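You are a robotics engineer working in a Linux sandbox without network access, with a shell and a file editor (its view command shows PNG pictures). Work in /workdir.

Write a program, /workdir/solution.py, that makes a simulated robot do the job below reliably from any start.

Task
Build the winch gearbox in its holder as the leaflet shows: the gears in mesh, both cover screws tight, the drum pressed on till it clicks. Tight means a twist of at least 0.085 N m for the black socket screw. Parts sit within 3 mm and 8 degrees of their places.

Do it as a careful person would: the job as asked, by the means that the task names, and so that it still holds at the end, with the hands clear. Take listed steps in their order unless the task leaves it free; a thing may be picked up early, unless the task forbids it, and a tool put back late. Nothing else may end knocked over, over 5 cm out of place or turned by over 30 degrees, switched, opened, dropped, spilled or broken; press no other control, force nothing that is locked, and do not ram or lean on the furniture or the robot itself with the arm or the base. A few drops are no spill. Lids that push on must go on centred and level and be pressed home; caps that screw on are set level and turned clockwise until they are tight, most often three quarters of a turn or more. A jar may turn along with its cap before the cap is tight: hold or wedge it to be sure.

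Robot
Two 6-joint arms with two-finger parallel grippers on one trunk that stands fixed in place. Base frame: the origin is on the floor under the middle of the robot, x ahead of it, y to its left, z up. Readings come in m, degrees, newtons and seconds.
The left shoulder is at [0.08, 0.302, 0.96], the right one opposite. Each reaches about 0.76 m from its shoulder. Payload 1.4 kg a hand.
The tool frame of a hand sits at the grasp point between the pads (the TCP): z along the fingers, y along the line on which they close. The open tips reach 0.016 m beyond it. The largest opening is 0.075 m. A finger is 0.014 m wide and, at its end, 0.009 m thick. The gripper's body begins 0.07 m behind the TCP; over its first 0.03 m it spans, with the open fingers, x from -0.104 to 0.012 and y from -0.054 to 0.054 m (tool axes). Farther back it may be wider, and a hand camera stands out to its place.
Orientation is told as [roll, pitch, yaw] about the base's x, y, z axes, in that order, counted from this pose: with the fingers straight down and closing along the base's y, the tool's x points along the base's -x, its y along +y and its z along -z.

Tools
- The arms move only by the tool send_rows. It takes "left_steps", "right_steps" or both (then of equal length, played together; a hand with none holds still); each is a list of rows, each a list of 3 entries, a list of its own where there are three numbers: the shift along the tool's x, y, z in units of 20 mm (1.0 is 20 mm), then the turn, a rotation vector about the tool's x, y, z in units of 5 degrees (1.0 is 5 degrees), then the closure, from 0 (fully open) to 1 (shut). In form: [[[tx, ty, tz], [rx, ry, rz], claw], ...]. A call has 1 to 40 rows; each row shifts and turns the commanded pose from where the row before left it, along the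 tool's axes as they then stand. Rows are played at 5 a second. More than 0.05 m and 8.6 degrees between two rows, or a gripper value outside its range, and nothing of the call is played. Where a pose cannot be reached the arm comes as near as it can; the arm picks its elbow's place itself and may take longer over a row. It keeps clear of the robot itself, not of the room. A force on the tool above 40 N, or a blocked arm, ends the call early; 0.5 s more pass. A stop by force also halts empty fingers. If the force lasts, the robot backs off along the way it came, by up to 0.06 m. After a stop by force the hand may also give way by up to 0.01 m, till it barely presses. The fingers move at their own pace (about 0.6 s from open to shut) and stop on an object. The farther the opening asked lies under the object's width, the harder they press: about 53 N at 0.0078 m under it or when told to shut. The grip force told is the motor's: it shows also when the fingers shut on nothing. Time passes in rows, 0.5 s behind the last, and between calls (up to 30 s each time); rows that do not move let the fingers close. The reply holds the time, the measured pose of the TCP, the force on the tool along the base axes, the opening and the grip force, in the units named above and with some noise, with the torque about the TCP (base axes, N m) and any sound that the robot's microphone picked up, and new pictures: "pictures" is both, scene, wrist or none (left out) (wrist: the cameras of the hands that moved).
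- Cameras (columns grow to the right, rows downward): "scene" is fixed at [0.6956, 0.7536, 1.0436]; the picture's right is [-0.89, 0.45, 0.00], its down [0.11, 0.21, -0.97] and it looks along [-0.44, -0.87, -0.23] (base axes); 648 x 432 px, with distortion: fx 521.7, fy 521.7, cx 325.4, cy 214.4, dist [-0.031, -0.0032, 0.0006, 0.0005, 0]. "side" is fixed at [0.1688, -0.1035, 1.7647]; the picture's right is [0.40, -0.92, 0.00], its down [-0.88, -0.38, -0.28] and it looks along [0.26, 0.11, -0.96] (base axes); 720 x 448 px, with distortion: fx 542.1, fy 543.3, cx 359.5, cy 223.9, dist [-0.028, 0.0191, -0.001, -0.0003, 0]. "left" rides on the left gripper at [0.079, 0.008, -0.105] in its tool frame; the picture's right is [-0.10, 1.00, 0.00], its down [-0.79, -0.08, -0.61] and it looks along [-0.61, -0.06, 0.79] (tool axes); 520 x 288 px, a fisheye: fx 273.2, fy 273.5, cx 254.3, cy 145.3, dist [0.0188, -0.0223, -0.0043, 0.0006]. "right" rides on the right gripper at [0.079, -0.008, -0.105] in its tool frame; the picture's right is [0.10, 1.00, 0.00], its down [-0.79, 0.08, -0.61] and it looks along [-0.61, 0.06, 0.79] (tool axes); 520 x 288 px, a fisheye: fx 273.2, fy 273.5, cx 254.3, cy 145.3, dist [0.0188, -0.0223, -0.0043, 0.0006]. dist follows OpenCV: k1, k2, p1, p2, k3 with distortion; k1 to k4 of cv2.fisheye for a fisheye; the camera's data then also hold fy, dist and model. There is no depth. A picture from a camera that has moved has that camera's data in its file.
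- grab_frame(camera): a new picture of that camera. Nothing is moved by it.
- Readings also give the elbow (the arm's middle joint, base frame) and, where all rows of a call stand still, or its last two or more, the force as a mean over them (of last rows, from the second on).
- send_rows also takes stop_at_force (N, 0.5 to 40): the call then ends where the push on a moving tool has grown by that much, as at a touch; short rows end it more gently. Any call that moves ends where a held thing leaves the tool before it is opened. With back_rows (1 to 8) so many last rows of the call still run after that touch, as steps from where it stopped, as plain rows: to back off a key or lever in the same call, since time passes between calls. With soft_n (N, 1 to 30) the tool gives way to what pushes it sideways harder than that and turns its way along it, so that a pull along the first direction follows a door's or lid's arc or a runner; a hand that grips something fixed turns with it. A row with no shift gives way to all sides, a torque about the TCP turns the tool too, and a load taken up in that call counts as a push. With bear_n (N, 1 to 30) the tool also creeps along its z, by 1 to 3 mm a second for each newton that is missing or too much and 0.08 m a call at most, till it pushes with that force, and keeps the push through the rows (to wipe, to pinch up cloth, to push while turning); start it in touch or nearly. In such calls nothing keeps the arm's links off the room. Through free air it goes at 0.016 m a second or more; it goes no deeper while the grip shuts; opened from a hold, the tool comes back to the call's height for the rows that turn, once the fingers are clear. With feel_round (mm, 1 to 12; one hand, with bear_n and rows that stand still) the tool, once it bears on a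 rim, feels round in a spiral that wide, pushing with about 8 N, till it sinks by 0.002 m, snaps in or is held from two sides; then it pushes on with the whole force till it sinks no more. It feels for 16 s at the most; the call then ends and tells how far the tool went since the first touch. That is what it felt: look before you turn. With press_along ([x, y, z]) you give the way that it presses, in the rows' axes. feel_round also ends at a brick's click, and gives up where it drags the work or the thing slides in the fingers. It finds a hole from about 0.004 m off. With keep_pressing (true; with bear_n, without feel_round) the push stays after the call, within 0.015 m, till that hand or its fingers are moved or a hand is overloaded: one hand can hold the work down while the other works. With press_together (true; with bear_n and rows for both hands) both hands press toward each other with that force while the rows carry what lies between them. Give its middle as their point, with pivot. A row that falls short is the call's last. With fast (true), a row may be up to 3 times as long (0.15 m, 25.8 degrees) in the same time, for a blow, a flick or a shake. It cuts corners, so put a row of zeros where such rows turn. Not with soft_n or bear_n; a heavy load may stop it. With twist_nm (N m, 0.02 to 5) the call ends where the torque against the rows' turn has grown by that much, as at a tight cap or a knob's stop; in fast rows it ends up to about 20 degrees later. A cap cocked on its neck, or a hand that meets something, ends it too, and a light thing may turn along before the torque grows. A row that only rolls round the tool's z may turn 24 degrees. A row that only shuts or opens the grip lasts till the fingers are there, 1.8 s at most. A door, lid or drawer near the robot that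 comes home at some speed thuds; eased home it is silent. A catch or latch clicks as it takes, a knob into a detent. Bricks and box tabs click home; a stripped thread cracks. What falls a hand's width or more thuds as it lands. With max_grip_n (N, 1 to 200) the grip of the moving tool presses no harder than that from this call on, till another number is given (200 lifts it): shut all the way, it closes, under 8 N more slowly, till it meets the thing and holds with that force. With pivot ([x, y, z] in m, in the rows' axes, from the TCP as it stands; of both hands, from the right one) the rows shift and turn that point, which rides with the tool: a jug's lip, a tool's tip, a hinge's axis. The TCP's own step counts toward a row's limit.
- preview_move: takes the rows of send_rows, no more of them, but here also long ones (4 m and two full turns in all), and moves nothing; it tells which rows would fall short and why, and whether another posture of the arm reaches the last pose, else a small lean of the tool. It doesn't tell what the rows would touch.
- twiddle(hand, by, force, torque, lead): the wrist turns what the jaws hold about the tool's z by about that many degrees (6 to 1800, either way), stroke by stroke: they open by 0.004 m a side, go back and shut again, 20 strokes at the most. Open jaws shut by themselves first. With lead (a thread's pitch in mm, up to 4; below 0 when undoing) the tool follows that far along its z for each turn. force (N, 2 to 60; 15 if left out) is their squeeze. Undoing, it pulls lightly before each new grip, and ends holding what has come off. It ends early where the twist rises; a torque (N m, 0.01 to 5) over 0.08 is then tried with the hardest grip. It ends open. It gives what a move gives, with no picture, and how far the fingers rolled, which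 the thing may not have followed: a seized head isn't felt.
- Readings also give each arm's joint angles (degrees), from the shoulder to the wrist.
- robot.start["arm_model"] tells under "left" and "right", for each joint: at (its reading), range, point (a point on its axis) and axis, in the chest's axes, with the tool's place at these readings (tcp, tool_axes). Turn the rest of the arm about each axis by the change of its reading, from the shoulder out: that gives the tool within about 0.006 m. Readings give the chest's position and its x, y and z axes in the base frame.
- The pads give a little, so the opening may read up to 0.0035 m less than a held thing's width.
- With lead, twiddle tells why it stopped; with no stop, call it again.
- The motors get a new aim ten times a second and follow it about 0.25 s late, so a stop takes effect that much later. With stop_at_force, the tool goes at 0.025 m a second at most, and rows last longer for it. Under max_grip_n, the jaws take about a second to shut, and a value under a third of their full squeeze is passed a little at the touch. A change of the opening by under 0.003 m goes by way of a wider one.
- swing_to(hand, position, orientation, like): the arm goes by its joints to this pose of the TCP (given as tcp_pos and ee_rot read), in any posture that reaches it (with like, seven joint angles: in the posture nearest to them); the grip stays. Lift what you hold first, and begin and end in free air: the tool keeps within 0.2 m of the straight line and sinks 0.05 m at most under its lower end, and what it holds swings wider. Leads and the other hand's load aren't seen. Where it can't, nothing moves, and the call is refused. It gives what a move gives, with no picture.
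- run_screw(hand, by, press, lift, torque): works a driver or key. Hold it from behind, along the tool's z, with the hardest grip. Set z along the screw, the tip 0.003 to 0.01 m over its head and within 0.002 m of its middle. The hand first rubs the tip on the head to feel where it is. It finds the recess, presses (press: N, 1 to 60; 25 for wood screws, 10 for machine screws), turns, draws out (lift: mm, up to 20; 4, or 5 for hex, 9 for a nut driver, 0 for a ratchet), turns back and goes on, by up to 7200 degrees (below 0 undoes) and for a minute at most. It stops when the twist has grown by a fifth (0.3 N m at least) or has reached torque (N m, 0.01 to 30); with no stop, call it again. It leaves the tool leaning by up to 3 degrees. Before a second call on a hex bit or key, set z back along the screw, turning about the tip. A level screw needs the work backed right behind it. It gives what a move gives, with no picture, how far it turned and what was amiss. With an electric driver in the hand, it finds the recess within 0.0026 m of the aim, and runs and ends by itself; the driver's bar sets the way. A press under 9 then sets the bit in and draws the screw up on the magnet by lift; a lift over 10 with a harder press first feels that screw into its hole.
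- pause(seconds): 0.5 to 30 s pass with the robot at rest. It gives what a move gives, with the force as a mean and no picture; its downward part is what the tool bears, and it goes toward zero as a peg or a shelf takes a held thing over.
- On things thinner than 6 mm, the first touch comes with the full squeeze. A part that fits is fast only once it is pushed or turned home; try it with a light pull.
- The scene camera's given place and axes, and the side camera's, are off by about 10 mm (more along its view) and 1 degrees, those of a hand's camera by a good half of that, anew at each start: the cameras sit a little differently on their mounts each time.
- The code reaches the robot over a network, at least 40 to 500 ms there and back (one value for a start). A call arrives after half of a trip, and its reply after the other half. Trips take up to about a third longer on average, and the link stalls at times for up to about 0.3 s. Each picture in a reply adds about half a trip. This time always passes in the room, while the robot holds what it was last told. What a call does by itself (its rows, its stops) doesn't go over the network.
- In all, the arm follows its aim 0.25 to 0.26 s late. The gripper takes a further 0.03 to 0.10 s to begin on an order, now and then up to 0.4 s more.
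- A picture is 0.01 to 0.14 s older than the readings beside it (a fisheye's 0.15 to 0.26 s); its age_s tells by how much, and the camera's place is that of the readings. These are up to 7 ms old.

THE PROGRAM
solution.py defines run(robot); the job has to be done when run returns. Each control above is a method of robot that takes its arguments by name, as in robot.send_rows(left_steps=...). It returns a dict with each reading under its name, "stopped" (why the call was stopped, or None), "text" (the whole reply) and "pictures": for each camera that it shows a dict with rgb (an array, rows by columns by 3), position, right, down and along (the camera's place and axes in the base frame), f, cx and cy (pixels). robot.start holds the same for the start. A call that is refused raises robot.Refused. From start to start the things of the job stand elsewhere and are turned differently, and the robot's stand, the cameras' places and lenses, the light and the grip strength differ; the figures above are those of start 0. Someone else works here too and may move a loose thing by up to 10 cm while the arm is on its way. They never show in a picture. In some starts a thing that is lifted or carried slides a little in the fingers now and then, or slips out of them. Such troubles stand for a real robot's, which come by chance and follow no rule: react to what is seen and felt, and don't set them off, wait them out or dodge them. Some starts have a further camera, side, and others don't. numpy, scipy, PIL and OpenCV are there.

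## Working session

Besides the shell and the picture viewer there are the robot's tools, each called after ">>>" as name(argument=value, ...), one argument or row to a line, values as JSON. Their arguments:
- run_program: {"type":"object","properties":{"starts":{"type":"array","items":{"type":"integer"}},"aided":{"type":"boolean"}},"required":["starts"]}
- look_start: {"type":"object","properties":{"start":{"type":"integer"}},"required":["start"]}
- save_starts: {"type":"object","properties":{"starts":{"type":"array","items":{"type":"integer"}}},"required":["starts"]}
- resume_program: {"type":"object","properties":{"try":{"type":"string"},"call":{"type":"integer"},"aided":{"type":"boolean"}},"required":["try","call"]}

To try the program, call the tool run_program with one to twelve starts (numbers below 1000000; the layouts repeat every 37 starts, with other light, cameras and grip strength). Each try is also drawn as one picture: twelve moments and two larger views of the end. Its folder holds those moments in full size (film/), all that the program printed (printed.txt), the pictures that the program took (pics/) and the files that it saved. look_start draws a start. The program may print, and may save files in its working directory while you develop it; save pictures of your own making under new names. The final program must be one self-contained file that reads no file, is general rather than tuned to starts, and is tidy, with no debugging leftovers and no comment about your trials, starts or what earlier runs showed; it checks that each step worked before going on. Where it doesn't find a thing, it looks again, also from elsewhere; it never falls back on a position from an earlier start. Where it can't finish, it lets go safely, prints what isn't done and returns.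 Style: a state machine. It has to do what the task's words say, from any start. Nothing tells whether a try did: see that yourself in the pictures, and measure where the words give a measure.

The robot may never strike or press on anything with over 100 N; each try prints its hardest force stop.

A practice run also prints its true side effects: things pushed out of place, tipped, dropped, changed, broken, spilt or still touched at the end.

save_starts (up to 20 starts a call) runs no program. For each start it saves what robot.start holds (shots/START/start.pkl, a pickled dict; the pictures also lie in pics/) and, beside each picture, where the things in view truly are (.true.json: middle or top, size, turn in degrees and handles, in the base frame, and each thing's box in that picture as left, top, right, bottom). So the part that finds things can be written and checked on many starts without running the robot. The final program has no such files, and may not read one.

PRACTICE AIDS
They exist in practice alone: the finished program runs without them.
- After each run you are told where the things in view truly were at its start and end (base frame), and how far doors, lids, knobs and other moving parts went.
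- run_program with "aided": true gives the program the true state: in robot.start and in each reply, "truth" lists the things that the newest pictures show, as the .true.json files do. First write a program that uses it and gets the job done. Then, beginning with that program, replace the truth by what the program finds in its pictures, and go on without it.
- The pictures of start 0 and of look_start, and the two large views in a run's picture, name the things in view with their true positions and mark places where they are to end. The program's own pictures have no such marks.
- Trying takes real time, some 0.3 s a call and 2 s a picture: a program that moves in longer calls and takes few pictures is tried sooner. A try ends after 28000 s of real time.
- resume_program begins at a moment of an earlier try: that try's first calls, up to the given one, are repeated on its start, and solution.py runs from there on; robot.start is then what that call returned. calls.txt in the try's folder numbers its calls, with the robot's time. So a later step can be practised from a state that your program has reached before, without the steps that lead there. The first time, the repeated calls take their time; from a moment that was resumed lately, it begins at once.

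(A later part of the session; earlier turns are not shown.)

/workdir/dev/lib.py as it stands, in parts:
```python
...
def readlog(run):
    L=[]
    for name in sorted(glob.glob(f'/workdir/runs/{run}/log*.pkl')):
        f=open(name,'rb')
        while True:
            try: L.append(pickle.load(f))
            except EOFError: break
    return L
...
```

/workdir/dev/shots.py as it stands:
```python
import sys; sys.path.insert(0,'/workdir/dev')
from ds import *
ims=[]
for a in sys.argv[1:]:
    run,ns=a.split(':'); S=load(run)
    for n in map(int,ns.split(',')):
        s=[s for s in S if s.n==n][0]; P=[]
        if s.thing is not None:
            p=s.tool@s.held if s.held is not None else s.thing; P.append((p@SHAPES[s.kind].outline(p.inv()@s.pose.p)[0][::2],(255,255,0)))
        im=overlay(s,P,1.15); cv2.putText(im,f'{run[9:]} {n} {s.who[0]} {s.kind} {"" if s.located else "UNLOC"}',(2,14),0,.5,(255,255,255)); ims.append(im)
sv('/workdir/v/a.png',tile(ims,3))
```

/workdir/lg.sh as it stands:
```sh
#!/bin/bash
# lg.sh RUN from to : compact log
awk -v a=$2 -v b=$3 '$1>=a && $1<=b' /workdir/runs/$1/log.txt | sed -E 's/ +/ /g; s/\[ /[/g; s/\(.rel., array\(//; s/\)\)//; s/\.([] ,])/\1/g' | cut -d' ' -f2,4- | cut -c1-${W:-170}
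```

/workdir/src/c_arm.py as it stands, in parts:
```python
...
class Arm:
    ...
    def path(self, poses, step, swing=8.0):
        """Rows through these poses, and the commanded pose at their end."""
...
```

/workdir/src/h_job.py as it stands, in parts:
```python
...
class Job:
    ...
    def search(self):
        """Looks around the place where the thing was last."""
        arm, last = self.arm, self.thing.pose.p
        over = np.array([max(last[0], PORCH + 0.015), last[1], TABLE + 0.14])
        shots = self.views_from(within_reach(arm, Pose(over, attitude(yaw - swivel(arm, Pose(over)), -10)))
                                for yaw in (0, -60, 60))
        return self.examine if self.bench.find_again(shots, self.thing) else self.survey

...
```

```bash
cd /workdir && W=190 ./lg.sh 034_start79 130 215
```

```text
130 descend move 8 [576.9 186.1 802 ] F [3 -1 1] w 20.00 
131 look grip [0.4 0.3 0.2] 
131 see_block True [577.7 185.2 748 ] [-0 -0.4 0 ] ([0.557, 0.186, 0.769], 0, -88.0)
132 descend move 2 [576.8 185.2 797.2] F [4 -0 -0] w 20.00 
133 close_on set_opening 2 [576.2 185.3 796.2] F [2 -0 2] w 4.30 
134 look close_on [0.4 1 0.3] 
134 == carry short shaft
135 travel move 18 [-2.8, -1.6, 35.7] F [0 -0 2] w 4.30 
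136 look carry [0.7 -0.8 -0.7] 
136 see_case [400.2 -0.1 740 ] d [-0 -0 -0 -0.1 -0.2 0 ] share 0.62 
136 == thread short shaft
137 hover move 8 [-0.1, 0.8, 27.4] F [-1 -0 0] w 4.30 
138 look thread [-0.2 0.2 -0.1] [-0.3 1.1 27.2]
139 thread sink touch 18 [0.4, 0.5, 8 ] F [-2 2 0] w 4.30 STOP 
139 == seat short shaft
140 let_go set_opening 2 [0 , 1.4, 7.1] F [1 -1 -0] w 13.60 
140 == inspect short shaft
141 rise shift 8 [399.7 9.5 824 ] F [1 -0 -2] w 13.60 
142 look inspect [0.6 0.9 -0.8] 
142 see_case [400.3 -0 740 ] d [-0 -0 -0 0 0.1 0 ] share 0.64 
142 inspect [400.7 8.4 747.8] d [0.3 0.3 -0 0.5 0.4 0.3] share 0.21 ([0.381, 0.009, 0.769], 0, -111.0)
142 likeness 0.01
142 == feel short shaft
143 rise shift 1 [401.6 9.7 825.4] F [-1 -0 -1] w 13.60 
144 feel set_opening 2 [401.7 9.4 825.8] F [-0 0 -2] w 0.20 
145 travel move 7 [400.3 8.3 826.7] F [-2 0 1] w 0.20 
146 feel touch 17 [399.9 9 807.3] F [0 -0 5] w 0.20 STOP 
147 rise shift 2 [401 7.3 811 ] F [-2 3 -1] w 0.20 
147 == choose long shaft
147 plan long shaft [578.7 151.8 748 ] left (-132, 0, 0) 20.00 goal [400.2 -22 747.5] -96 step 8.93 tilt 0
147 == approach long shaft
148 travel move 23 [576.5 150 828 ] F [-3 1 0] w 20.10 
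149 look approach [-1.3 -0 -0.5] 
149 see_block True [578.4 151.9 748 ] [-0.2 0 0 ] ([0.558, 0.152, 0.777], 0, -88.0)
149 == grip long shaft
150 descend move 5 [578.4 150 816.8] F [-2 0 1] w 20.10 
151 look grip [0.1 0.1 0.6] 
151 see_block True [578.4 152.4 748 ] [-0 0.5 0 ] ([0.558, 0.152, 0.777], 0, -88.0)
152 descend move 3 [577.4 150.4 809.4] F [2 -1 0] w 20.10 
153 close_on set_opening 2 [577 150.7 807.7] F [6 -3 0] w 4.20 
154 look close_on [0.3 0 -0.6] 
154 == carry long shaft
155 travel move 21 [-0.5, 1.6, 35.5] F [-1 -0 1] w 4.20 
156 look carry [-0.3 0.6 -1.8] 
156 see_case [400.2 0.2 740 ] d [-0 -0 -0 -0 0.2 0 ] share 0.51 
156 == thread long shaft
157 hover move 9 [0.3, 0.7, 24.2] F [2 -4 0] w 4.20 
158 look thread [0 0.3 -0.3] [0.1 1.3 23.6]
159 thread sink touch 15 [0.4, 0.2, 8.5] F [-4 4 0] w 4.20 STOP 
159 == seat long shaft
160 let_go set_opening 2 [-0 , 0.8, 7.1] F [-2 2 0] w 13.20 
160 == inspect long shaft
161 rise shift 8 [401 -22.5 836.3] F [-2 2 -2] w 13.20 
162 look inspect [-0.5 -0.7 -0.5] 
162 see_case [400.3 0.4 740 ] d [-0 0 0.2 0 0.1 0 ] share 0.43 
162 inspect [400.4 -21.5 746.8] d [-0.1 0.6 -0 0.2 0.3 -0.7] share 0.53 ([0.381, -0.022, 0.777], 0, -52.0)
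162 likeness 0.08
162 == choose spacer
162 plan spacer [317.1 7.2 740 ] left (-48, 20, 0) 25.00 goal [400.3 -21.6 761.5] -72 step 9.37 tilt 20
162 == approach spacer
163 travel move 17 [316 9.5 777 ] F [-1 1 2] w 25.40 
164 look approach [0.8 0.1 -1.3] 
164 see_thing [318 7.8 740 ] d [0 0 0 0.9 0.6 -0 ] share 0.33 ([0.297, 0.008, 0.744], 0, 20.0)
164 likeness 0.76
164 == grip spacer
165 descend move 3 [316.8 10.3 765.6] F [-1 1 2] w 25.40 
166 look grip [0.1 0.2 -0.4] 
166 see_thing [317.8 8.2 740 ] d [0 0 0 0.2 -0.2 -0 ] share 0.46 ([0.297, 0.008, 0.744], 0, 20.0)
166 likeness 0.81
167 descend move 2 [316.8 10.2 759.5] F [-1 -0 0] w 25.40 
168 close_on set_opening 2 [316.5 10.1 759.4] F [0 -0 2] w 8.90 
169 look close_on [0.6 0.8 -0.2] 
169 == carry spacer
170 travel move 17 [1.2, 1 , 82.8] F [0 -0 0] w 8.90 
171 look carry [0.7 -0.6 -0.7] 
171 see_case [400.3 0.2 740 ] d [-0 -0 -0.3 0 -0.2 0 ] share 0.52 
171 == thread spacer
172 hover move 10 [-0.5, 0.8, 69.9] F [-2 -0 1] w 8.90 
173 look thread [0.3 0.3 -0.1] [-0.3 1.2 69.7]
174 thread sink touch 37 [10.8, -9.9, 61.8] F [0 0 -0] w 8.90 STOP 
175 thread sink touch 32 [421.1 -39.8 766.4] F [-1 1 2] w 8.90 STOP 
176 thread sink touch 8 [421.2 -40.3 766.1] F [0 2 2] w 8.90 STOP 
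176 == seat spacer
177 hop move 14 [11 , -10.1, 31 ] F [2 -1 -1] w 8.90 
178 seat sink touch 11 [414.5 -36.6 766.9] F [0 1 0] w 8.90 STOP 
179 seat sink touch 8 [417.8 -40.8 764.4] F [-1 2 4] w 8.90 STOP 
180 seat sink touch 7 [417.8 -40.9 764.5] F [-3 2 4] w 8.90 STOP 
181 hop move 12 [5 , -5.7, 27.4] F [-1 -0 -1] w 8.90 
182 seat sink touch 9 [6.2, -8.6, 24.5] F [-0 0 2] w 8.90 STOP 
183 seat sink touch 7 [7.1, -9.1, 22.6] F [1 0 14] w 8.90 
184 let_go set_opening 2 [6.7, -9.5, 19.9] F [-0 1 7] w 18.40 
184 == inspect spacer
185 rise shift 8 [404 -27.2 801.3] F [2 -2 -2] w 18.00 
186 look inspect [1.4 1.6 -1 ] 
186 see_case [400.1 -0.1 740 ] d [-0 -0 -0.4 -0.2 -0.2 0 ] share 0.49 
186 inspect [400.3 -21.7 761.1] d [-0 0.1 -0 0 0.1 -0.4] share 0.30 ([0.394, -0.027, 0.761], 90, -62.0)
186 likeness 0.01
186 == feel spacer
187 rise shift 9 [404.5 -24.9 836.2] F [0 0 -2] w 18.00 
188 feel set_opening 2 [405.1 -24.6 837.4] F [-1 1 -2] w 9.70 
189 travel move 8 [398.7 -23.7 835.9] F [1 -1 2] w 9.70 
190 feel touch 37 [399.1 -24 786.5] F [1 -1 2] w 9.70 STOP 
191 rise shift 2 [399.3 -23.4 789.7] F [0 0 -1] w 9.70 
191 == choose orange gear
191 plan orange gear [357.3 -152.4 740 ] right (24, 0, 0) 32.00 goal [400.2 7.9 761.5] 95 step 9.03 tilt 0
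191 == approach orange gear
192 travel move 28 [241.6 428.9 948.4] F [0 0 2] w 9.70 
193 travel move 18 [357.9 -150.3 784.1] F [0 -0 2] w 32.40 
194 look approach [-0.7 -2.3 0.1] 
194 see_thing [354.2 -150.1 740 ] d [0 0 0 -3.1 2.3 -0 ] share 0.42 ([0.428, -0.183, 0.749], 0, -25.0)
194 likeness 0.00
194 !! TROUBLE the orange gear is not where it was
194 == recover orange gear
195 recover set_opening 2 [357 -152.6 784.3] F [0 -0 1] w 32.40 
195 == search orange gear
196 travel move 10 [355.6 -152.6 880.1] F [1 0 -0] w 74.90 
197 look views_from [0.3 -0.4 -0.1] 
198 travel move 20 [357 -152.7 879.6] F [-0 1 1] w 74.90 
199 look views_from [0.7 -0.6 0.5] 
200 travel move 34 [357 -151.7 881.3] F [0 -1 0] w 74.90 
201 look views_from [-0.9 -0.8 -0.7] 
201 found orange gear [448.1 -182.9 749 ] 0 0 ([0.428, -0.183, 0.749], 0, -25.0) examine
201 == examine orange gear
202 travel move 32 [449.1 -180.7 813.9] F [-2 -1 1] w 74.90 
203 look views_from [0.6 -0.4 1.3] 
204 travel move 24 [445.7 -182 813.5] F [-2 -2 1] w 74.90 
205 look views_from [-0.1 -0.8 0.4] 
205 see_thing [448.2 -183.1 740 ] d [0 0 0 -0.1 -0.3 0 ] share 0.92 ([0.428, -0.183, 0.749], 0, -25.0)
205 likeness 0.81
205 see_thing [448.1 -183.3 740 ] d [0 0 0 -0.1 -0.2 0 ] share 0.79 ([0.428, -0.183, 0.749], 0, -25.0)
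205 likeness 0.82
205 found orange gear [448.1 -183.3 749 ] 0 0 ([0.428, -0.183, 0.749], 0, -25.0) choose
205 == choose orange gear
205 plan orange gear [448.1 -183.3 740 ] right (0, 0, 0) 32.00 goal [400.2 7.9 761.5] 95 step 9.02 tilt 0
205 == approach orange gear
206 travel move 20 [449.3 -182.7 786.4] F [-1 -1 0] w 32.00 
207 look approach [0.4 -0.9 0.7] 
207 see_thing [447.8 -183.3 740 ] d [0 0 0 -0.3 0.1 0 ] share 0.88 ([0.428, -0.183, 0.749], 0, -25.0)
207 likeness 0.84
207 == grip orange gear
208 descend move 4 [448.3 -183.7 773 ] F [-1 -0 2] w 32.00 
209 look grip [-0.3 1 -0.1] 
209 see_thing [447.8 -183.2 740 ] d [0 0 0 -0 0.1 0 ] share 0.79 ([0.428, -0.183, 0.749], 0, -25.0)
209 likeness 0.85
210 descend move 3 [448.8 -182.7 765.9] F [-2 -0 2] w 32.00 
211 close_on set_opening 2 [449 -182.7 765.6] F [-0 -0 3] w 15.80 
212 look close_on [-0.1 0.3 0.2] 
212 close_on [447.9 -182.2 740 ] d [-0 0 0 0.1 0.1 -0 ] share 0.79 ([0.428, -0.182, 0.749], 0, -25.0)
212 == carry orange gear
213 travel move 35 [1.1, 0.8, 80 ] F [-1 0 1] w 15.80 
214 look carry [-0.3 -1.4 -2.4] 
214 see_case [399.8 -0.2 740 ] d [0 -0 0.3 -0.3 -0.1 0 ] share 0.50 
214 == thread orange gear
215 hover move 13 [1.3, 0.5, 54.3] F [-1 -1 0] w 15.80 
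```

```bash
cd /workdir && cat > /tmp/q.py <<'E'
import sys; sys.path.insert(0,'/workdir/dev')
from ds import *
log=readlog(sys.argv[1])
for n in range(int(sys.argv[2]),int(sys.argv[3])+1):
    name,k,o=log[n]
    h='left' if 'left_steps' in k else 'right'
    rows=k.get(h+'_steps',[])
    print(n,name,{a:b for a,b in k.items() if 'steps' not in a},len(rows),np.round(np.sum([r[0] for r in rows],0)*20,1) if rows else '',np.round(np.sum([r[1] for r in rows],0)*5,1) if rows else '')
    print('   ',o.get('t'),o.get(h+'_tcp_pos'),o.get(h+'_ee_rot'),o.get(h+'_wrist_force'),o.get(h+'_joint angles'),o.get('stopped'))
    if len(sys.argv)>4: print(o['text'])
E
python3 /tmp/q.py 034_start79 171 177; python3 /tmp/q.py 034_start79 174 174 1 | head -30; python3 dev/shots.py 034_start79:171,173,186
```

```text
171 send_rows {'pictures': 'wrist'} 1 [0 0 0] [0 0 0]
    392.0 [0.3835, -0.0119, 0.8402] [-1.6, -17.5, -68.6] [-0.2, -0.4, 1.4] [43.0, 38.9, 0.0, 83.8, 42.1, 81.0, -24.7] None
172 send_rows {} 10 [ 3.9 -0.7 10.5] [ 0.7 -0.  -0.1]
    394.7 [0.3811, -0.0115, 0.828] [-2.4, -17.9, -68.9] [-1.8, -0.5, 0.7] [42.8, 39.6, 0.0, 85.7, 39.6, 80.1, -25.1] None
173 send_rows {'pictures': 'wrist'} 1 [0 0 0] [0 0 0]
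    395.5 [0.381, -0.0115, 0.8279] [-2.4, -17.8, -68.9] [-1.6, 0.7, 1.3] [42.8, 39.6, 0.0, 85.7, 39.6, 80.1, -25.1] None
174 send_rows {'stop_at_force': 8} 37 [16.8  2.5 52.3] [-0.2  0.   0.1]
    398.6 [0.3918, -0.022, 0.819] [-1.0, -21.5, -69.4] [0.1, 0.0, -0.5] [42.7, 40.3, 0.0, 87.2, 33.5, 79.6, -25.1] stopped in row 12 (left hand): the force on the tool changed by as much as was asked; the commanded pose now lies on the row's line, as far along as the tool got
175 send_rows {'stop_at_force': 12} 32 [15.2  1.8 44.5] [-0.2  0.   0.1]
    405.8 [0.4019, -0.0296, 0.7824] [0.4, -23.7, -70.1] [-1.1, 1.1, 2.0] [42.6, 44.6, 0.0, 89.3, 24.6, 79.7, -25.5] stopped in row 32 (left hand): the force on the tool changed by as much as was asked; the commanded pose now lies on the row's line, as far along as the tool got
176 send_rows {'stop_at_force': 12} 8 [ 3.8  0.3 10.3] [-0.  0.  0.]
    407.7 [0.4019, -0.0301, 0.7821] [0.5, -23.9, -70.2] [0.1, 1.7, 2.2] [42.6, 44.6, 0.0, 89.5, 24.3, 79.7, -25.5] stopped in row 6 (left hand): the force on the tool changed by as much as was asked; the commanded pose now lies on the row's line, as far along as the tool got
177 send_rows {} 14 [ 10.2  -7.8 -10.8] [ 1.6  3.7 -0.8]
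    411.1 [0.3922, -0.0222, 0.7879] [-0.9, -20.9, -69.7] [1.5, -1.1, -1.4] [42.8, 43.8, 0.0, 88.7, 29.0, 79.9, -25.4] None
174 send_rows {'stop_at_force': 8} 37 [16.8  2.5 52.3] [-0.2  0.   0.1]
    398.6 [0.3918, -0.022, 0.819] [-1.0, -21.5, -69.4] [0.1, 0.0, -0.5] [42.7, 40.3, 0.0, 87.2, 33.5, 79.6, -25.1] stopped in row 12 (left hand): the force on the tool changed by as much as was asked; the commanded pose now lies on the row's line, as far along as the tool got
t: 398.6
left_tcp_pos: [0.3918, -0.022, 0.819]
left_ee_rot: [-1.0, -21.5, -69.4]
left_wrist_force: [0.1, 0.0, -0.5]
left_wrist_torque: [0.0, -0.06, -0.01]
left_gripper_width: 0.0089
left_gripper_force: 58.3
left_joint angles: [42.7, 40.3, 0.0, 87.2, 33.5, 79.6, -25.1]
left_elbow: [0.201, 0.1692, 1.1602]
right_tcp_pos: [0.2196, -0.433, 0.9517]
right_ee_rot: [-0.9, -1.6, 2.4]
right_wrist_force: [0.0, 0.2, 0.1]
right_wrist_torque: [0.0, 0.0, -0.02]
right_gripper_width: 0.0749
right_gripper_force: 0.1
right_joint angles: [-32.9, -7.9, 0.0, 118.1, 68.0, 89.8, -35.3]
right_elbow: [0.0466, -0.2886, 1.2202]
left joints allow a turn about the tool's z of: [90.0, -150.0]
chest position: [-0.0002, -0.0, 0.9599]
chest axes: [[1.0, 0.0, 0.0], [0.0, 1.0, 0.0], [0.0, 0.0, 1.0]]
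stopped in row 12 (left hand): the force on the tool changed by as much as was asked; the commanded pose now lies on the row's line, as far along as the tool gotTraceback (most recent call last):
  File "/workdir/dev/shots.py", line 5, in <module>
    run,ns=a.split(':'); S=load(run)
                           ~~~~^^^^^
  File "/workdir/dev/ds.py", line 6, in load
    D=pickle.load(open(f'/workdir/v/ds_{run}.pkl','rb')); S=[]
                  ~~~~^^^^^^^^^^^^^^^^^^^^^^^^^^^^^^^^^
FileNotFoundError: [Errno 2] No such file or directory: '/workdir/v/ds_034_start79.pkl'
```

```bash
cd /workdir && cat > dev/hunts.py <<'E'
import sys,re,glob
kinds=sys.argv[2].split(',') if len(sys.argv)>2 else None
for f in sorted(glob.glob(f'/workdir/runs/{sys.argv[1]}*/log.txt')):
    print(f.split('/')[-2]); cur=None; plan=''; on=False
    num=lambda s:[float(v) for v in re.findall(r'-?\d+\.?\d*',s)]
    for l in open(f):
        if ' plan ' in l: m=re.search(r'(left|right) \((.*?)\).*\] (-?\d+) ',l); plan=f"{m[1][0]} t{l.split()[-1]} y{m[3]}" if m else ''
        if '== thread' in l:
            kind=l.split('thread')[1].strip(); on=not kinds or any(k in kind for k in kinds); cur=f'  {l.split()[0]:>4} {kind[:11]:11} {plan:11}'
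        elif cur and '==' in l:
            if on: print(cur,'->',l.split('==')[1].split()[0])
            cur=None
        elif cur and 'look thread' in l:
            v=num(l.split(']')[1]) if l.count(']')>1 else None
            if v: cur+=f' | {v[0]:+.1f},{v[1]:+.1f}'
        elif cur and 'touch' in l and 'thread' in l:
            v=num(re.search(r'\[(.*?)\]',l)[1]); cur+=f' >{v[0]:+.1f},{v[1]:+.1f},{v[2]:.0f}'
E
python3 dev/hunts.py 034 | cut -c1-330; python3 dev/hunts.py 033 spacer,gear,pinion,cover,drum | cut -c1-250
```

```text
034_start78
    45 bush        l t0 y-84   | -0.6,+1.7 >-0.0,+2.2,14 | +1.0,-0.1 >+0.8,+0.3,15 | -0.7,-1.6 >+0.0,-1.6,16 -> seat
    78 bush        l t25 y-12  | -0.8,+1.4 >-0.1,+1.0,15 | -0.9,-0.0 >-0.0,-0.1,8 -> seat
   110 bush        l t0 y-84   | +0.2,+0.5 >+0.2,+0.6,15 -> seat
   129 short shaft l t0 y-96   | +1.4,+1.1 | +1.5,-0.4 >+1.2,-0.2,8 -> seat
   147 short shaft l t5 y-48   | -0.4,+1.7 >-0.5,+1.5,22 | +0.3,-0.5 >+0.4,-0.3,8 -> seat
   165 long shaft  l t0 y-120  | -0.3,+1.6 >+0.1,+1.9,22 | -0.3,+2.4 | +0.6,+0.6 >+0.1,+1.2,22 | +0.5,+0.2 >+0.4,-0.3,8 -> seat
   189 spacer      r t20 y12   | +0.1,-0.1 >-0.6,+2.2,22 -> seat
   205 orange gear l t0 y-96   | -1.0,+0.7 >+0.2,+0.5,30 >+0.7,+0.4,21 -> seat
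   234 pinion      l t15 y-96  | +0.8,+1.2 >-0.2,+0.5,22 -> seat
   250 blue gear   r t0 y96    | +1.2,-0.7 >+1.3,-0.0,41 >+1.5,-1.4,38 >+1.3,-1.7,37 >+1.4,-2.3,32 -> seat
   282 cover       r t5 y90    | -0.4,+0.5 >-0.9,+0.1,53 >-0.9,-1.5,42 -> seat
   299 screw       r t0 y132   | +1.8,+1.4 | -0.1,-0.1 >-0.9,+0.1,42 -> seat
   369 screw       r t0 y24    | +0.5,-0.7 >+0.5,+0.0,48 | -1.2,-0.8 >-0.1,+0.3,40 -> seat
   435 drum        r t0 y96    | +1.1,+1.0 >+0.6,-0.3,52 -> press
034_start79
    45 bush        l t0 y-96   | +0.4,+1.0 >+1.1,+0.4,14 | -0.2,+1.0 >+0.3,+1.5,15 | -0.1,-0.3 >+0.5,-0.2,14 -> seat
    72 bush        l t-7 y36   | -0.2,-0.2 >-0.7,-0.7,14 -> seat
    89 bush        l t0 y-60   | -0.7,+1.1 >+0.4,+1.1,9 -> seat
   104 short shaft l t5 y-96   | -0.6,+0.3 >+0.5,+0.8,8 -> seat
   136 short shaft l t15 y-36  | -0.3,+1.1 >+0.4,+0.5,8 -> seat
   156 long shaft  l t0 y-96   | +0.1,+1.3 >+0.4,+0.2,8 -> seat
   171 spacer      l t20 y-72  | -0.3,+1.2 >+10.8,-9.9,62 >+421.1,-39.8,766 >+421.2,-40.3,766 -> seat
   214 orange gear r t0 y95    | +1.6,-0.2 >+2.5,-1.1,27 >+2.5,-0.5,26 >+2.8,-0.3,26 -> seat
   249 pinion      r t0 y96    | +0.5,-0.7 >+0.7,-1.8,30 >+0.8,-1.8,30 -> seat
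   268 blue gear   l t0 y-96   | -0.8,+0.5 >+1.7,+2.5,41 >+2.1,+2.7,31 -> seat
   286 cover       r t0 y90    | +0.2,-1.6 >+1.3,-2.4,51 >+1.3,-3.1,50 >+0.8,-4.3,49 -> seat
034_start83
    45 bush        l t0 y-84   | +0.3,+0.3 >+0.5,+0.3,15 | +1.0,-1.3 >+0.6,+0.1,9 -> seat
    66 bush        r t20 y108  | +0.3,-1.4 >-0.6,-0.2,16 | -0.6,+1.8 >-1.6,+1.5,15 | +0.1,+1.1 >-0.1,+1.4,15 | +0.2,+0.1 >+0.3,+0.6,15 | -0.4,-0.4 >-0.2,+0.0,15 | +0.9,+0.2 >+0.2,-0.4,15 | +0.9,-0.5 >+0.1,-0.6,15 | +1.1,-1.8 >+0.8,-1.3,15 | +0.9,+0.2 >+1.7,+0.5,14 | -0.2,-1.3 >-0.5,-1.2,15 | -0.9,+0.4 >+0.1,+0.5,15 | -1.0,+0.6 >
   182 bush        r t0 y60    | -0.5,-0.1 >-0.0,+1.0,14 -> seat
   204 bush        l t0 y-72   | +0.1,+2.2 | +0.4,+0.3 >+0.1,+1.8,16 | +0.2,+0.6 >-0.3,+1.3,16 | -0.0,+1.0 >+0.6,+0.4,20 >-1.2,+1.9,16 -> seat
   235 short shaft r t25 y84   | +0.4,-0.4 >-0.1,-0.1,8 -> seat
   251 short shaft l t0 y0     | -0.1,+1.7 | -0.4,+0.7 >-0.3,+0.1,9 -> seat
   269 long shaft  r t0 y36    | +1.3,-0.2 >+1.6,-0.9,8 -> seat
   285 spacer      l t20 y-84  | +0.1,+0.4 >+0.2,-0.1,22 -> seat
   301 orange gear r t0 y96    | +0.4,-1.1 >+1.3,-4.4,51 | +0.6,-0.2 >+0.5,-3.9,50 | -0.0,+1.7 >+0.8,-1.7,51 | +0.2,+1.5 >-0.2,+1.1,22 -> seat
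   337 pinion      r t0 y84    | -0.2,-0.6 >+0.6,-0.8,29 >+0.9,-1.0,29 -> seat
   356 blue gear   r t0 y72    | +0.2,-0.0 >+0.4,-1.5,31 -> seat
   371 cover       r t15 y90   | +0.3,+1.2 >+1.2,-0.6,59 >+2.3,+0.6,59 -> seat
   433 cover       r t0 y90    | +0.8,+0.6 >+0.8,-2.7,51 >+2.2,-4.4,51 -> seat
034_start85
    45 bush        l t0 y-84   | -0.2,-0.2 >+0.1,+0.2,15 -> seat
    62 bush        l t-7 y36   | +0.7,+0.9 >-0.5,-0.4,15 -> seat
    78 bush        l t0 y-60   | +0.9,+0.7 >+0.2,+0.7,15 | +0.2,+0.2 >+0.3,-0.1,15 | -0.8,+0.8 >+0.1,+0.5,8 -> seat
   103 short shaft l t5 y-84   | -0.5,-0.5 >-0.7,-0.9,22 | -0.0,+0.3 >+0.5,+0.1,22 | +0.4,+0.4 >+0.3,+0.7,8 -> seat
   125 short shaft l t0 y-36   | +0.3,-0.1 >+0.3,-0.3,8 -> seat
   140 long shaft  l t0 y-36   | +0.1,+0.1 >+0.3,+0.3,8 -> seat
   155 spacer      l t0 y-24   | -0.6,+0.1 >+0.0,-0.5,23 -> seat
   171 orange gear r t5 y84    | +0.2,-1.4 >+1.7,-0.2,50 | +1.0,+0.0 >+1.0,+0.9,46 >+0.9,+0.5,21 -> seat
   191 pinion      l t15 y-84  | -0.4,+1.5 >+0.8,-0.4,48 >-0.1,+0.7,22 -> seat
   208 blue gear   r t0 y72    | +2.5,-1.3 | +1.6,+0.8 >+0.8,-0.1,32 -> seat
   225 cover       r t15 y90   | -0.1,+0.6 >+0.5,-0.0,42 -> seat
   241 screw       l t0 y-36   | -0.5,+0.1 >-1.0,+0.1,41 -> seat
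   304 screw       l t0 y-48   | +0.1,+0.7 >+0.2,+0.9,48 | -0.4,-0.2 >-0.3,-0.7,48 | +1.2,-0.2 >+1.2,-0.3,41 -> seat
   384 drum        r t0 y24    | +0.7,+0.1 >+1.3,+0.9,53 -> press
033_start41
033_start42
   559 spacer      l t20 y-72  >+1.8,-0.7,22 -> seat
   574 orange gear r t0 y84    >+0.9,+0.9,30 >+1.4,-0.2,21 -> seat
   622 pinion      r t0 y96    >+0.8,+0.3,29 >+1.9,+0.2,22 -> seat
   651 blue gear   l t5 y-60   >-0.3,+0.7,66 >-0.5,-0.5,41 >-0.1,-0.4,39 >+0.2,-0.2,39 -> seat
   692 cover       r t15 y90   >+5.8,+3.5,57 >+7.6,+7.9,40 -> seat
033_start46
   201 spacer      r t0 y12    >-2.8,-0.5,65 >-1.1,-0.1,65 >+0.5,+0.9,65 >+0.9,-0.2,65 >-1.2,-1.8,65 >-0.9,-0.9,65 >+0.5,-0.4,65 >-0.3,-0.4,65 >+1.4,+0.4,65 >-0.7,+0.2,65 >+5.7,-0.2,15 -> seat
   348 orange gear r t0 y84    >+1.3,-1.3,30 >+1.3,-1.7,30 -> seat
   398 pinion      r t0 y84    >+0.3,-0.8,21 -> seat
   413 blue gear   r t0 y72    >+0.1,-0.4,44 >+1.2,-3.7,41 >+0.9,-4.7,40 -> seat
   432 cover       r t15 y90   >-0.8,+1.5,42 -> seat
033_start50
   155 spacer      r t0 y0     >-3.1,-0.2,66 >+0.6,+0.1,66 >-2.1,-0.2,66 >-0.3,-0.5,66 >-0.9,+0.0,66 >+1.9,+0.3,66 >+0.9,+0.7,66 >-1.0,-0.0,66 >-0.2,-0.4,66 >+1.9,-0.7,66 >+2.2,+1.2,66 >-0.7,+0.2,66 >-0.6,+0.4,66 >+0.7,-0.2,66 >+1.0,+0.8,66 >-0.5,-2.
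   203 spacer      r t0 y-12   >-3.4,+1.3,65 >-1.1,+1.3,65 >+1.2,-0.0,65 >-0.2,-0.5,65 >-0.2,-0.3,65 >-2.3,+1.5,65 >+1.4,-0.1,22 -> seat
   229 orange gear r t0 y84    >+0.4,-3.5,51 >+0.2,-2.9,51 >+0.3,-1.1,51 >-0.8,-0.7,51 >+0.8,-0.0,51 >+0.7,+0.7,51 >-1.2,-1.0,51 >-1.7,+1.1,51 >-0.1,+1.9,51 >-0.4,+0.8,51 >-0.8,+2.3,23 -> seat
   264 pinion      l t15 y-84  >+1.6,-2.3,50 >-0.8,+1.1,30 >-0.8,+0.7,29 -> seat
   294 blue gear   l t0 y-60   >+0.7,-0.3,41 >+0.7,+0.0,40 >+0.7,+0.1,39 -> seat
   314 cover       r t0 y90    >+0.5,+0.0,43 -> seat
   474 drum        r t0 y48    >+0.6,+0.6,52 -> press
```

```bash
cd /workdir && W=170 ./lg.sh 034_start83 56 80; echo ...; W=170 ./lg.sh 034_start83 160 232 | grep -v likeness; python3 dev/replay.py 034_start83 > /dev/null 2>&1
```

```text
56 look inspect [1.4 0.6 -0.9] 
56 see_case [320.4 -99.8 740 ] d [0 -0 -0.1 0.3 0.1 -0 ] share 0.72 
56 inspect [320.5 -61.9 748.4] d [-0 0.1 -0 0.4 0 0.4] share 0.47 ([0.331, -0.062, 0.755], 0, 140.0)
56 likeness 0.11
56 == choose bush
56 plan bush [549.8 -18.4 740 ] right (60, 20, 0) 31.00 goal [320.4 -121.8 748 ] 108 step 8.43 tilt 20
56 == approach bush
57 travel move 26 [240.5 429 949.9] F [1 0 2] w 24.30 
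58 travel move 27 [547 -21.4 777.8] F [5 2 -0] w 30.60 
59 look approach [-4.5 -2.9 -3.1] 
59 see_thing [551.5 -20 740 ] d [0 0 0 1.7 -1.6 -0 ] share 0.68 ([0.561, -0.02, 0.747], 0, 154.0)
59 likeness 0.85
59 == grip bush
60 descend move 3 [550.4 -21.7 771.9] F [-4 -3 0] w 30.60 
61 look grip [-2.9 0.4 0.4] 
61 see_thing [551.5 -20.2 740 ] d [0 0 0 -0 -0.1 -0 ] share 0.58 ([0.561, -0.02, 0.747], 0, 154.0)
61 likeness 0.83
62 descend move 3 [549.4 -22.7 764.7] F [-4 -2 -1] w 30.60 
63 close_on set_opening 2 [549.4 -22.7 764.6] F [-3 -1 -0] w 15.30 
64 look close_on [13.4 -2.4 -1.1] 
64 close_on [561.1 -27.6 740 ] d [0.1 -0.1 -0 -0.9 -1.3 -0 ] share 0.30 ([0.557, -0.018, 0.747], 2, 155.0)
64 == carry bush
65 travel move 28 [1.1, -1.5, 33.7] F [1 -1 1] w 15.30 
66 look carry [1.7 0.9 -1.1] 
66 see_case [320.4 -99.9 740 ] d [0 0 -0.1 0 -0.2 0 ] share 0.73 
66 == thread bush
67 hover move 9 [0.8, -1.2, 21.1] F [0 -1 0] w 15.30 
68 look thread [-0.4 -0.1 -0 ] [0.3 -1.4 21.1]
69 thread sink touch 13 [-0.6, -0.2, 15.9] F [-1 -1 2] w 15.30 STOP 
70 twist_in wiggle 8 [0.1, 3.4, 14.6] F [-1 -1 12] w 15.20 
71 twist_in wiggle 8 [1.4, 6 , 13.9] F [0 -1 15] w 15.30 
72 hover move 14 [-0.6, 1.6, 20.4] F [0 -1 2] w 15.20 
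73 look thread [-0.1 0.1 -0.1] [-0.6 1.8 20.3]
74 thread sink touch 13 [-1.6, 1.5, 15.4] F [-1 -1 2] w 15.20 STOP 
75 twist_in wiggle 8 [0.2, 4.5, 13.9] F [-3 -2 12] w 15.30 
76 twist_in wiggle 8 [1.3, 7.5, 13.1] F [-3 -2 16] w 15.30 
77 hover move 15 [0.2, 1 , 20.5] F [-0 -0 2] w 15.30 
78 look thread [0 0.1 -0.2] [0.1 1.1 20.4]
79 thread sink touch 13 [-0.1, 1.4, 14.9] F [-0 -0 2] w 15.30 STOP 
80 twist_in wiggle 8 [0.9, 4 , 13.7] F [-2 -2 11] w 15.30 
...
160 twist_in wiggle 8 [-0.3, 1.9, 13.6] F [-4 -1 8] w 15.30 
161 twist_in wiggle 8 [-0.3, 4.9, 12.9] F [-1 -1 16] w 15.30 
162 hover move 14 [-1 , 3.8, 21.1] F [0 -0 1] w 15.30 
163 look thread [-0.2 -0.4 0.1] [-1.1 3.4 21.1]
164 thread sink touch 13 [-0.6, 3.9, 14.6] F [0 -0 2] w 15.30 STOP 
165 twist_in wiggle 8 [-0.3, 6.8, 13.2] F [-2 -1 15] w 15.30 
166 twist_in wiggle 8 [0.8, 9 , 13 ] F [-2 -1 13] w 15.30 
166 !! TROUBLE the bush does not go in
166 == recover bush
166 == put_aside bush
166 == carry bush
167 travel move 14 [409.7 -109.3 754.8] F [-1 -1 2] w 15.30 
167 == set_down bush
168 set_down sink touch 14 [408.8 -108.8 737.6] F [-1 -1 6] w 15.30 
169 let_go set_opening 2 [408.6 -109 735.7] F [-2 -2 2] w 24.40 
169 == choose bush
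169 plan bush [408.8 -108.8 740 ] right (-120, 0, 0) 31.00 goal [320.4 -121.9 748 ] 60 step 9.83 tilt 0
169 == approach bush
171 travel move 57 [409.7 -110.9 779.4] F [-1 -0 1] w 31.50 
172 look approach [-0.5 -1.8 0.3] 
172 see_thing [408.9 -105.3 740 ] d [0 0 0 0.1 3.6 -0 ] share 0.39 ([0.416, -0.1, 0.747], 0, -150.0)
172 == choose bush
172 plan bush [406.5 -99.9 740 ] right (-132, 0, 0) 31.00 goal [320.4 -121.9 748 ] 60 step 9.26 tilt 0
172 == approach bush
173 travel move 8 [407.1 -101.8 780.3] F [-0 -0 2] w 31.50 
174 look approach [-0.1 -0.4 -0.1] 
174 see_thing [406.4 -99.8 740 ] d [0 0 0 -0.1 0.1 0 ] share 0.74 ([0.416, -0.1, 0.747], 0, -150.0)
174 == grip bush
175 descend move 3 [406.6 -100.9 771.3] F [1 1 2] w 31.50 
176 look grip [-0.1 -0.2 -0.4] 
176 see_thing [406.5 -99.7 740 ] d [0 0 0 0.1 0.1 -0 ] share 0.67 ([0.416, -0.1, 0.747], 0, -150.0)
177 descend move 3 [406 -101 763.5] F [-3 -1 1] w 31.50 
178 close_on set_opening 2 [406.3 -100.8 763.5] F [-1 -1 1] w 15.60 
179 look close_on [-0.7 1.5 0.4] 
179 close_on [405.6 -99.7 740 ] d [-0.1 -0 0 0.1 -0 0 ] share 0.53 ([0.416, -0.1, 0.747], 0, -150.0)
179 == carry bush
181 travel move 46 [0.1, 0.8, 32 ] F [-1 0 1] w 15.60 
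182 look carry [0.4 -0.8 -0.4] 
182 see_case [320.7 -99.4 740 ] d [-0 -0 -0.1 0.3 0.5 -0 ] share 0.81 
182 == thread bush
183 hover move 9 [-0.5, 0.1, 21.7] F [1 -0 0] w 15.60 
184 look thread [-0 -0.2 -0.4] [-0.5 -0.1 21.2]
185 thread sink touch 13 [-0 , 1 , 14.5] F [0 -1 2] w 15.60 STOP 
186 twist_in wiggle 8 [-0.2, -0.3, 8.6] F [-2 -2 0] w 15.60 
186 == seat bush
187 let_go set_opening 2 [0.1, 0 , 9.1] F [-0 -0 0] w 23.40 
187 == inspect bush
188 rise shift 8 [319.9 -120.9 802.4] F [1 -0 -2] w 23.40 
189 look inspect [0.1 -0.1 -0.5] 
189 see_case [320.8 -99.5 740 ] d [0 -0 0 0.1 -0.1 0 ] share 0.81 
189 inspect [320.9 -121.1 747.7] d [0.1 -0.1 -0 0.3 0.3 -0.3] share 0.67 ([0.331, -0.121, 0.755], 0, -4.0)
189 == choose bush
189 plan bush [440.6 193.7 740 ] left (-96, 0, 0) 31.00 goal [320.8 -91.5 748 ] -72 step 6.93 BLIND tilt 0
189 == examine bush
190 travel move 17 [238.3 -430.1 949.9] F [1 -2 1] w 23.40 
191 travel move 16 [406.2 207 882.5] F [-2 1 2] w 75.10 
192 look views_from [-0.1 -1.4 1.9] 
193 travel move 17 [422.1 166.5 813.6] F [0 -1 2] w 75.10 
194 look views_from [-0 -0.6 0.3] 
194 see_thing [440.5 193.7 740 ] d [0 0 0 0.1 0.3 0 ] share 0.70 ([0.45, 0.194, 0.747], 0, -152.0)
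194 see_thing [440.4 193.3 740 ] d [0 0 0 -0.1 -0.4 -0 ] share 0.69 ([0.45, 0.194, 0.747], 0, -152.0)
194 found bush [440.4 193.3 746.7] 0 0 ([0.45, 0.194, 0.747], 0, -152.0) choose
194 == choose bush
194 plan bush [440.4 193.3 740 ] left (-96, 0, 0) 31.00 goal [320.8 -91.5 748 ] -72 step 6.94 BLIND tilt 0
194 == approach bush
196 travel move 48 [439 191.1 845.5] F [0 0 1] w 31.20 
197 look approach [-0.4 -2.3 1.1] 
197 == grip bush
198 descend move 20 [440 191.9 769.8] F [-5 2 1] w 31.20 
199 look grip [-0 -0.3 -0.2] 
200 descend move 2 [440.5 191.2 764 ] F [0 0 1] w 31.20 
201 close_on set_opening 2 [440.1 191.3 763.6] F [-3 1 1] w 15.10 
202 look close_on [0.3 1.1 0.1] 
202 close_on [440.5 193.7 740 ] d [-0 -0 0 0 0.4 -0 ] share 0.17 ([0.45, 0.194, 0.747], 0, -152.0)
202 == carry bush
203 travel move 30 [-1.8, 0.8, 30.7] F [-4 6 1] w 15.10 
204 look carry [-0.5 1.2 -0.2] 
204 see_case [320.7 -99.4 740 ] d [0 0 -0 -0.1 0.1 0 ] share 0.63 
204 == thread bush
205 hover move 9 [0.1, 1.9, 17.8] F [1 -2 -0] w 15.10 
206 look thread [0.2 0.1 -0.5] [0.1 2.2 17.2]
207 hover move 10 [0.3, 0.5, 21.1] F [0 1 2] w 15.10 
208 look thread [0 -0.2 0.3] [0.4 0.3 21.4]
209 thread sink touch 14 [0.1, 1.8, 16 ] F [1 -2 0] w 15.10 STOP 
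210 twist_in wiggle 8 [-0.7, 2.9, 14.8] F [-4 7 3] w 15.10 
211 twist_in wiggle 8 [-0.1, 4.1, 14.7] F [3 -5 8] w 15.10 
212 hover move 14 [0.3, 0.3, 21.8] F [0 -1 2] w 15.10 
213 look thread [-0.1 0.3 0.1] [0.2 0.6 21.9]
214 thread sink touch 14 [-0.3, 1.3, 15.8] F [-1 3 0] w 15.10 STOP 
215 twist_in wiggle 8 [-0.5, 2.8, 15 ] F [-4 6 2] w 15.10 
216 twist_in wiggle 8 [-0.9, 4.2, 14.5] F [-4 7 5] w 15.10 
217 hover move 14 [-0.2, 1.1, 20.4] F [-1 0 0] w 15.10 
218 look thread [0.2 -0 0 ] [-0 1 20.5]
219 thread sink touch 13 [0.6, 0.4, 20.2] F [-3 4 0] w 15.10 STOP 
220 thread sink touch 13 [-1.2, 1.9, 15.8] F [4 -5 4] w 15.10 STOP 
221 twist_in wiggle 8 [-0.7, -1.3, 10.5] F [-4 7 0] w 15.10 
222 twist_in sink touch 6 [-0.4, -0.7, 8.5] F [-2 3 1] w 15.10 STOP 
222 == seat bush
223 let_go set_opening 2 [-0.7, -0 , 8.1] F [3 -5 2] w 23.70 
223 == inspect bush
224 rise shift 8 [320.4 -92.4 800.3] F [4 -6 0] w 23.70 
225 look inspect [-0.2 0.2 -1.1] 
225 see_case [320.2 -99.4 740 ] d [-0 0 0.2 -0.5 0 0 ] share 0.50 
225 inspect [320.6 -91.8 747.7] d [0.3 0.5 0 -0.1 -0.4 -0.3] share 0.58 ([0.33, -0.092, 0.755], 0, -128.0)
225 == choose short shaft
225 plan short shaft [475 69.7 748 ] right (60, 25, 0) 20.00 goal [320.2 -61.4 747.5] 84 step 8.88 tilt 25
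225 == approach short shaft
226 travel move 24 [240.2 429.1 948.2] F [0 -1 2] w 23.70 
227 travel move 24 [470 66.1 818.9] F [3 2 1] w 19.70 
228 look approach [0.4 0 -1.1] 
228 see_block True [475.1 68.8 748 ] [0.1 -0.9 0 ] ([0.485, 0.068, 0.769], 0, -88.0)
228 == grip short shaft
229 descend move 5 [472.7 65.5 805.4] F [0 0 1] w 19.70 
230 look grip [-1.6 2 0.7] 
230 see_block True [475 68.8 748 ] [-0 -0 0] ([0.485, 0.068, 0.769], 0, -88.0)
231 descend move 3 [472.5 64.7 796.4] F [-2 -2 2] w 19.70 
232 close_on set_opening 2 [472.6 65.1 795.9] F [2 2 3] w 4.50 
```

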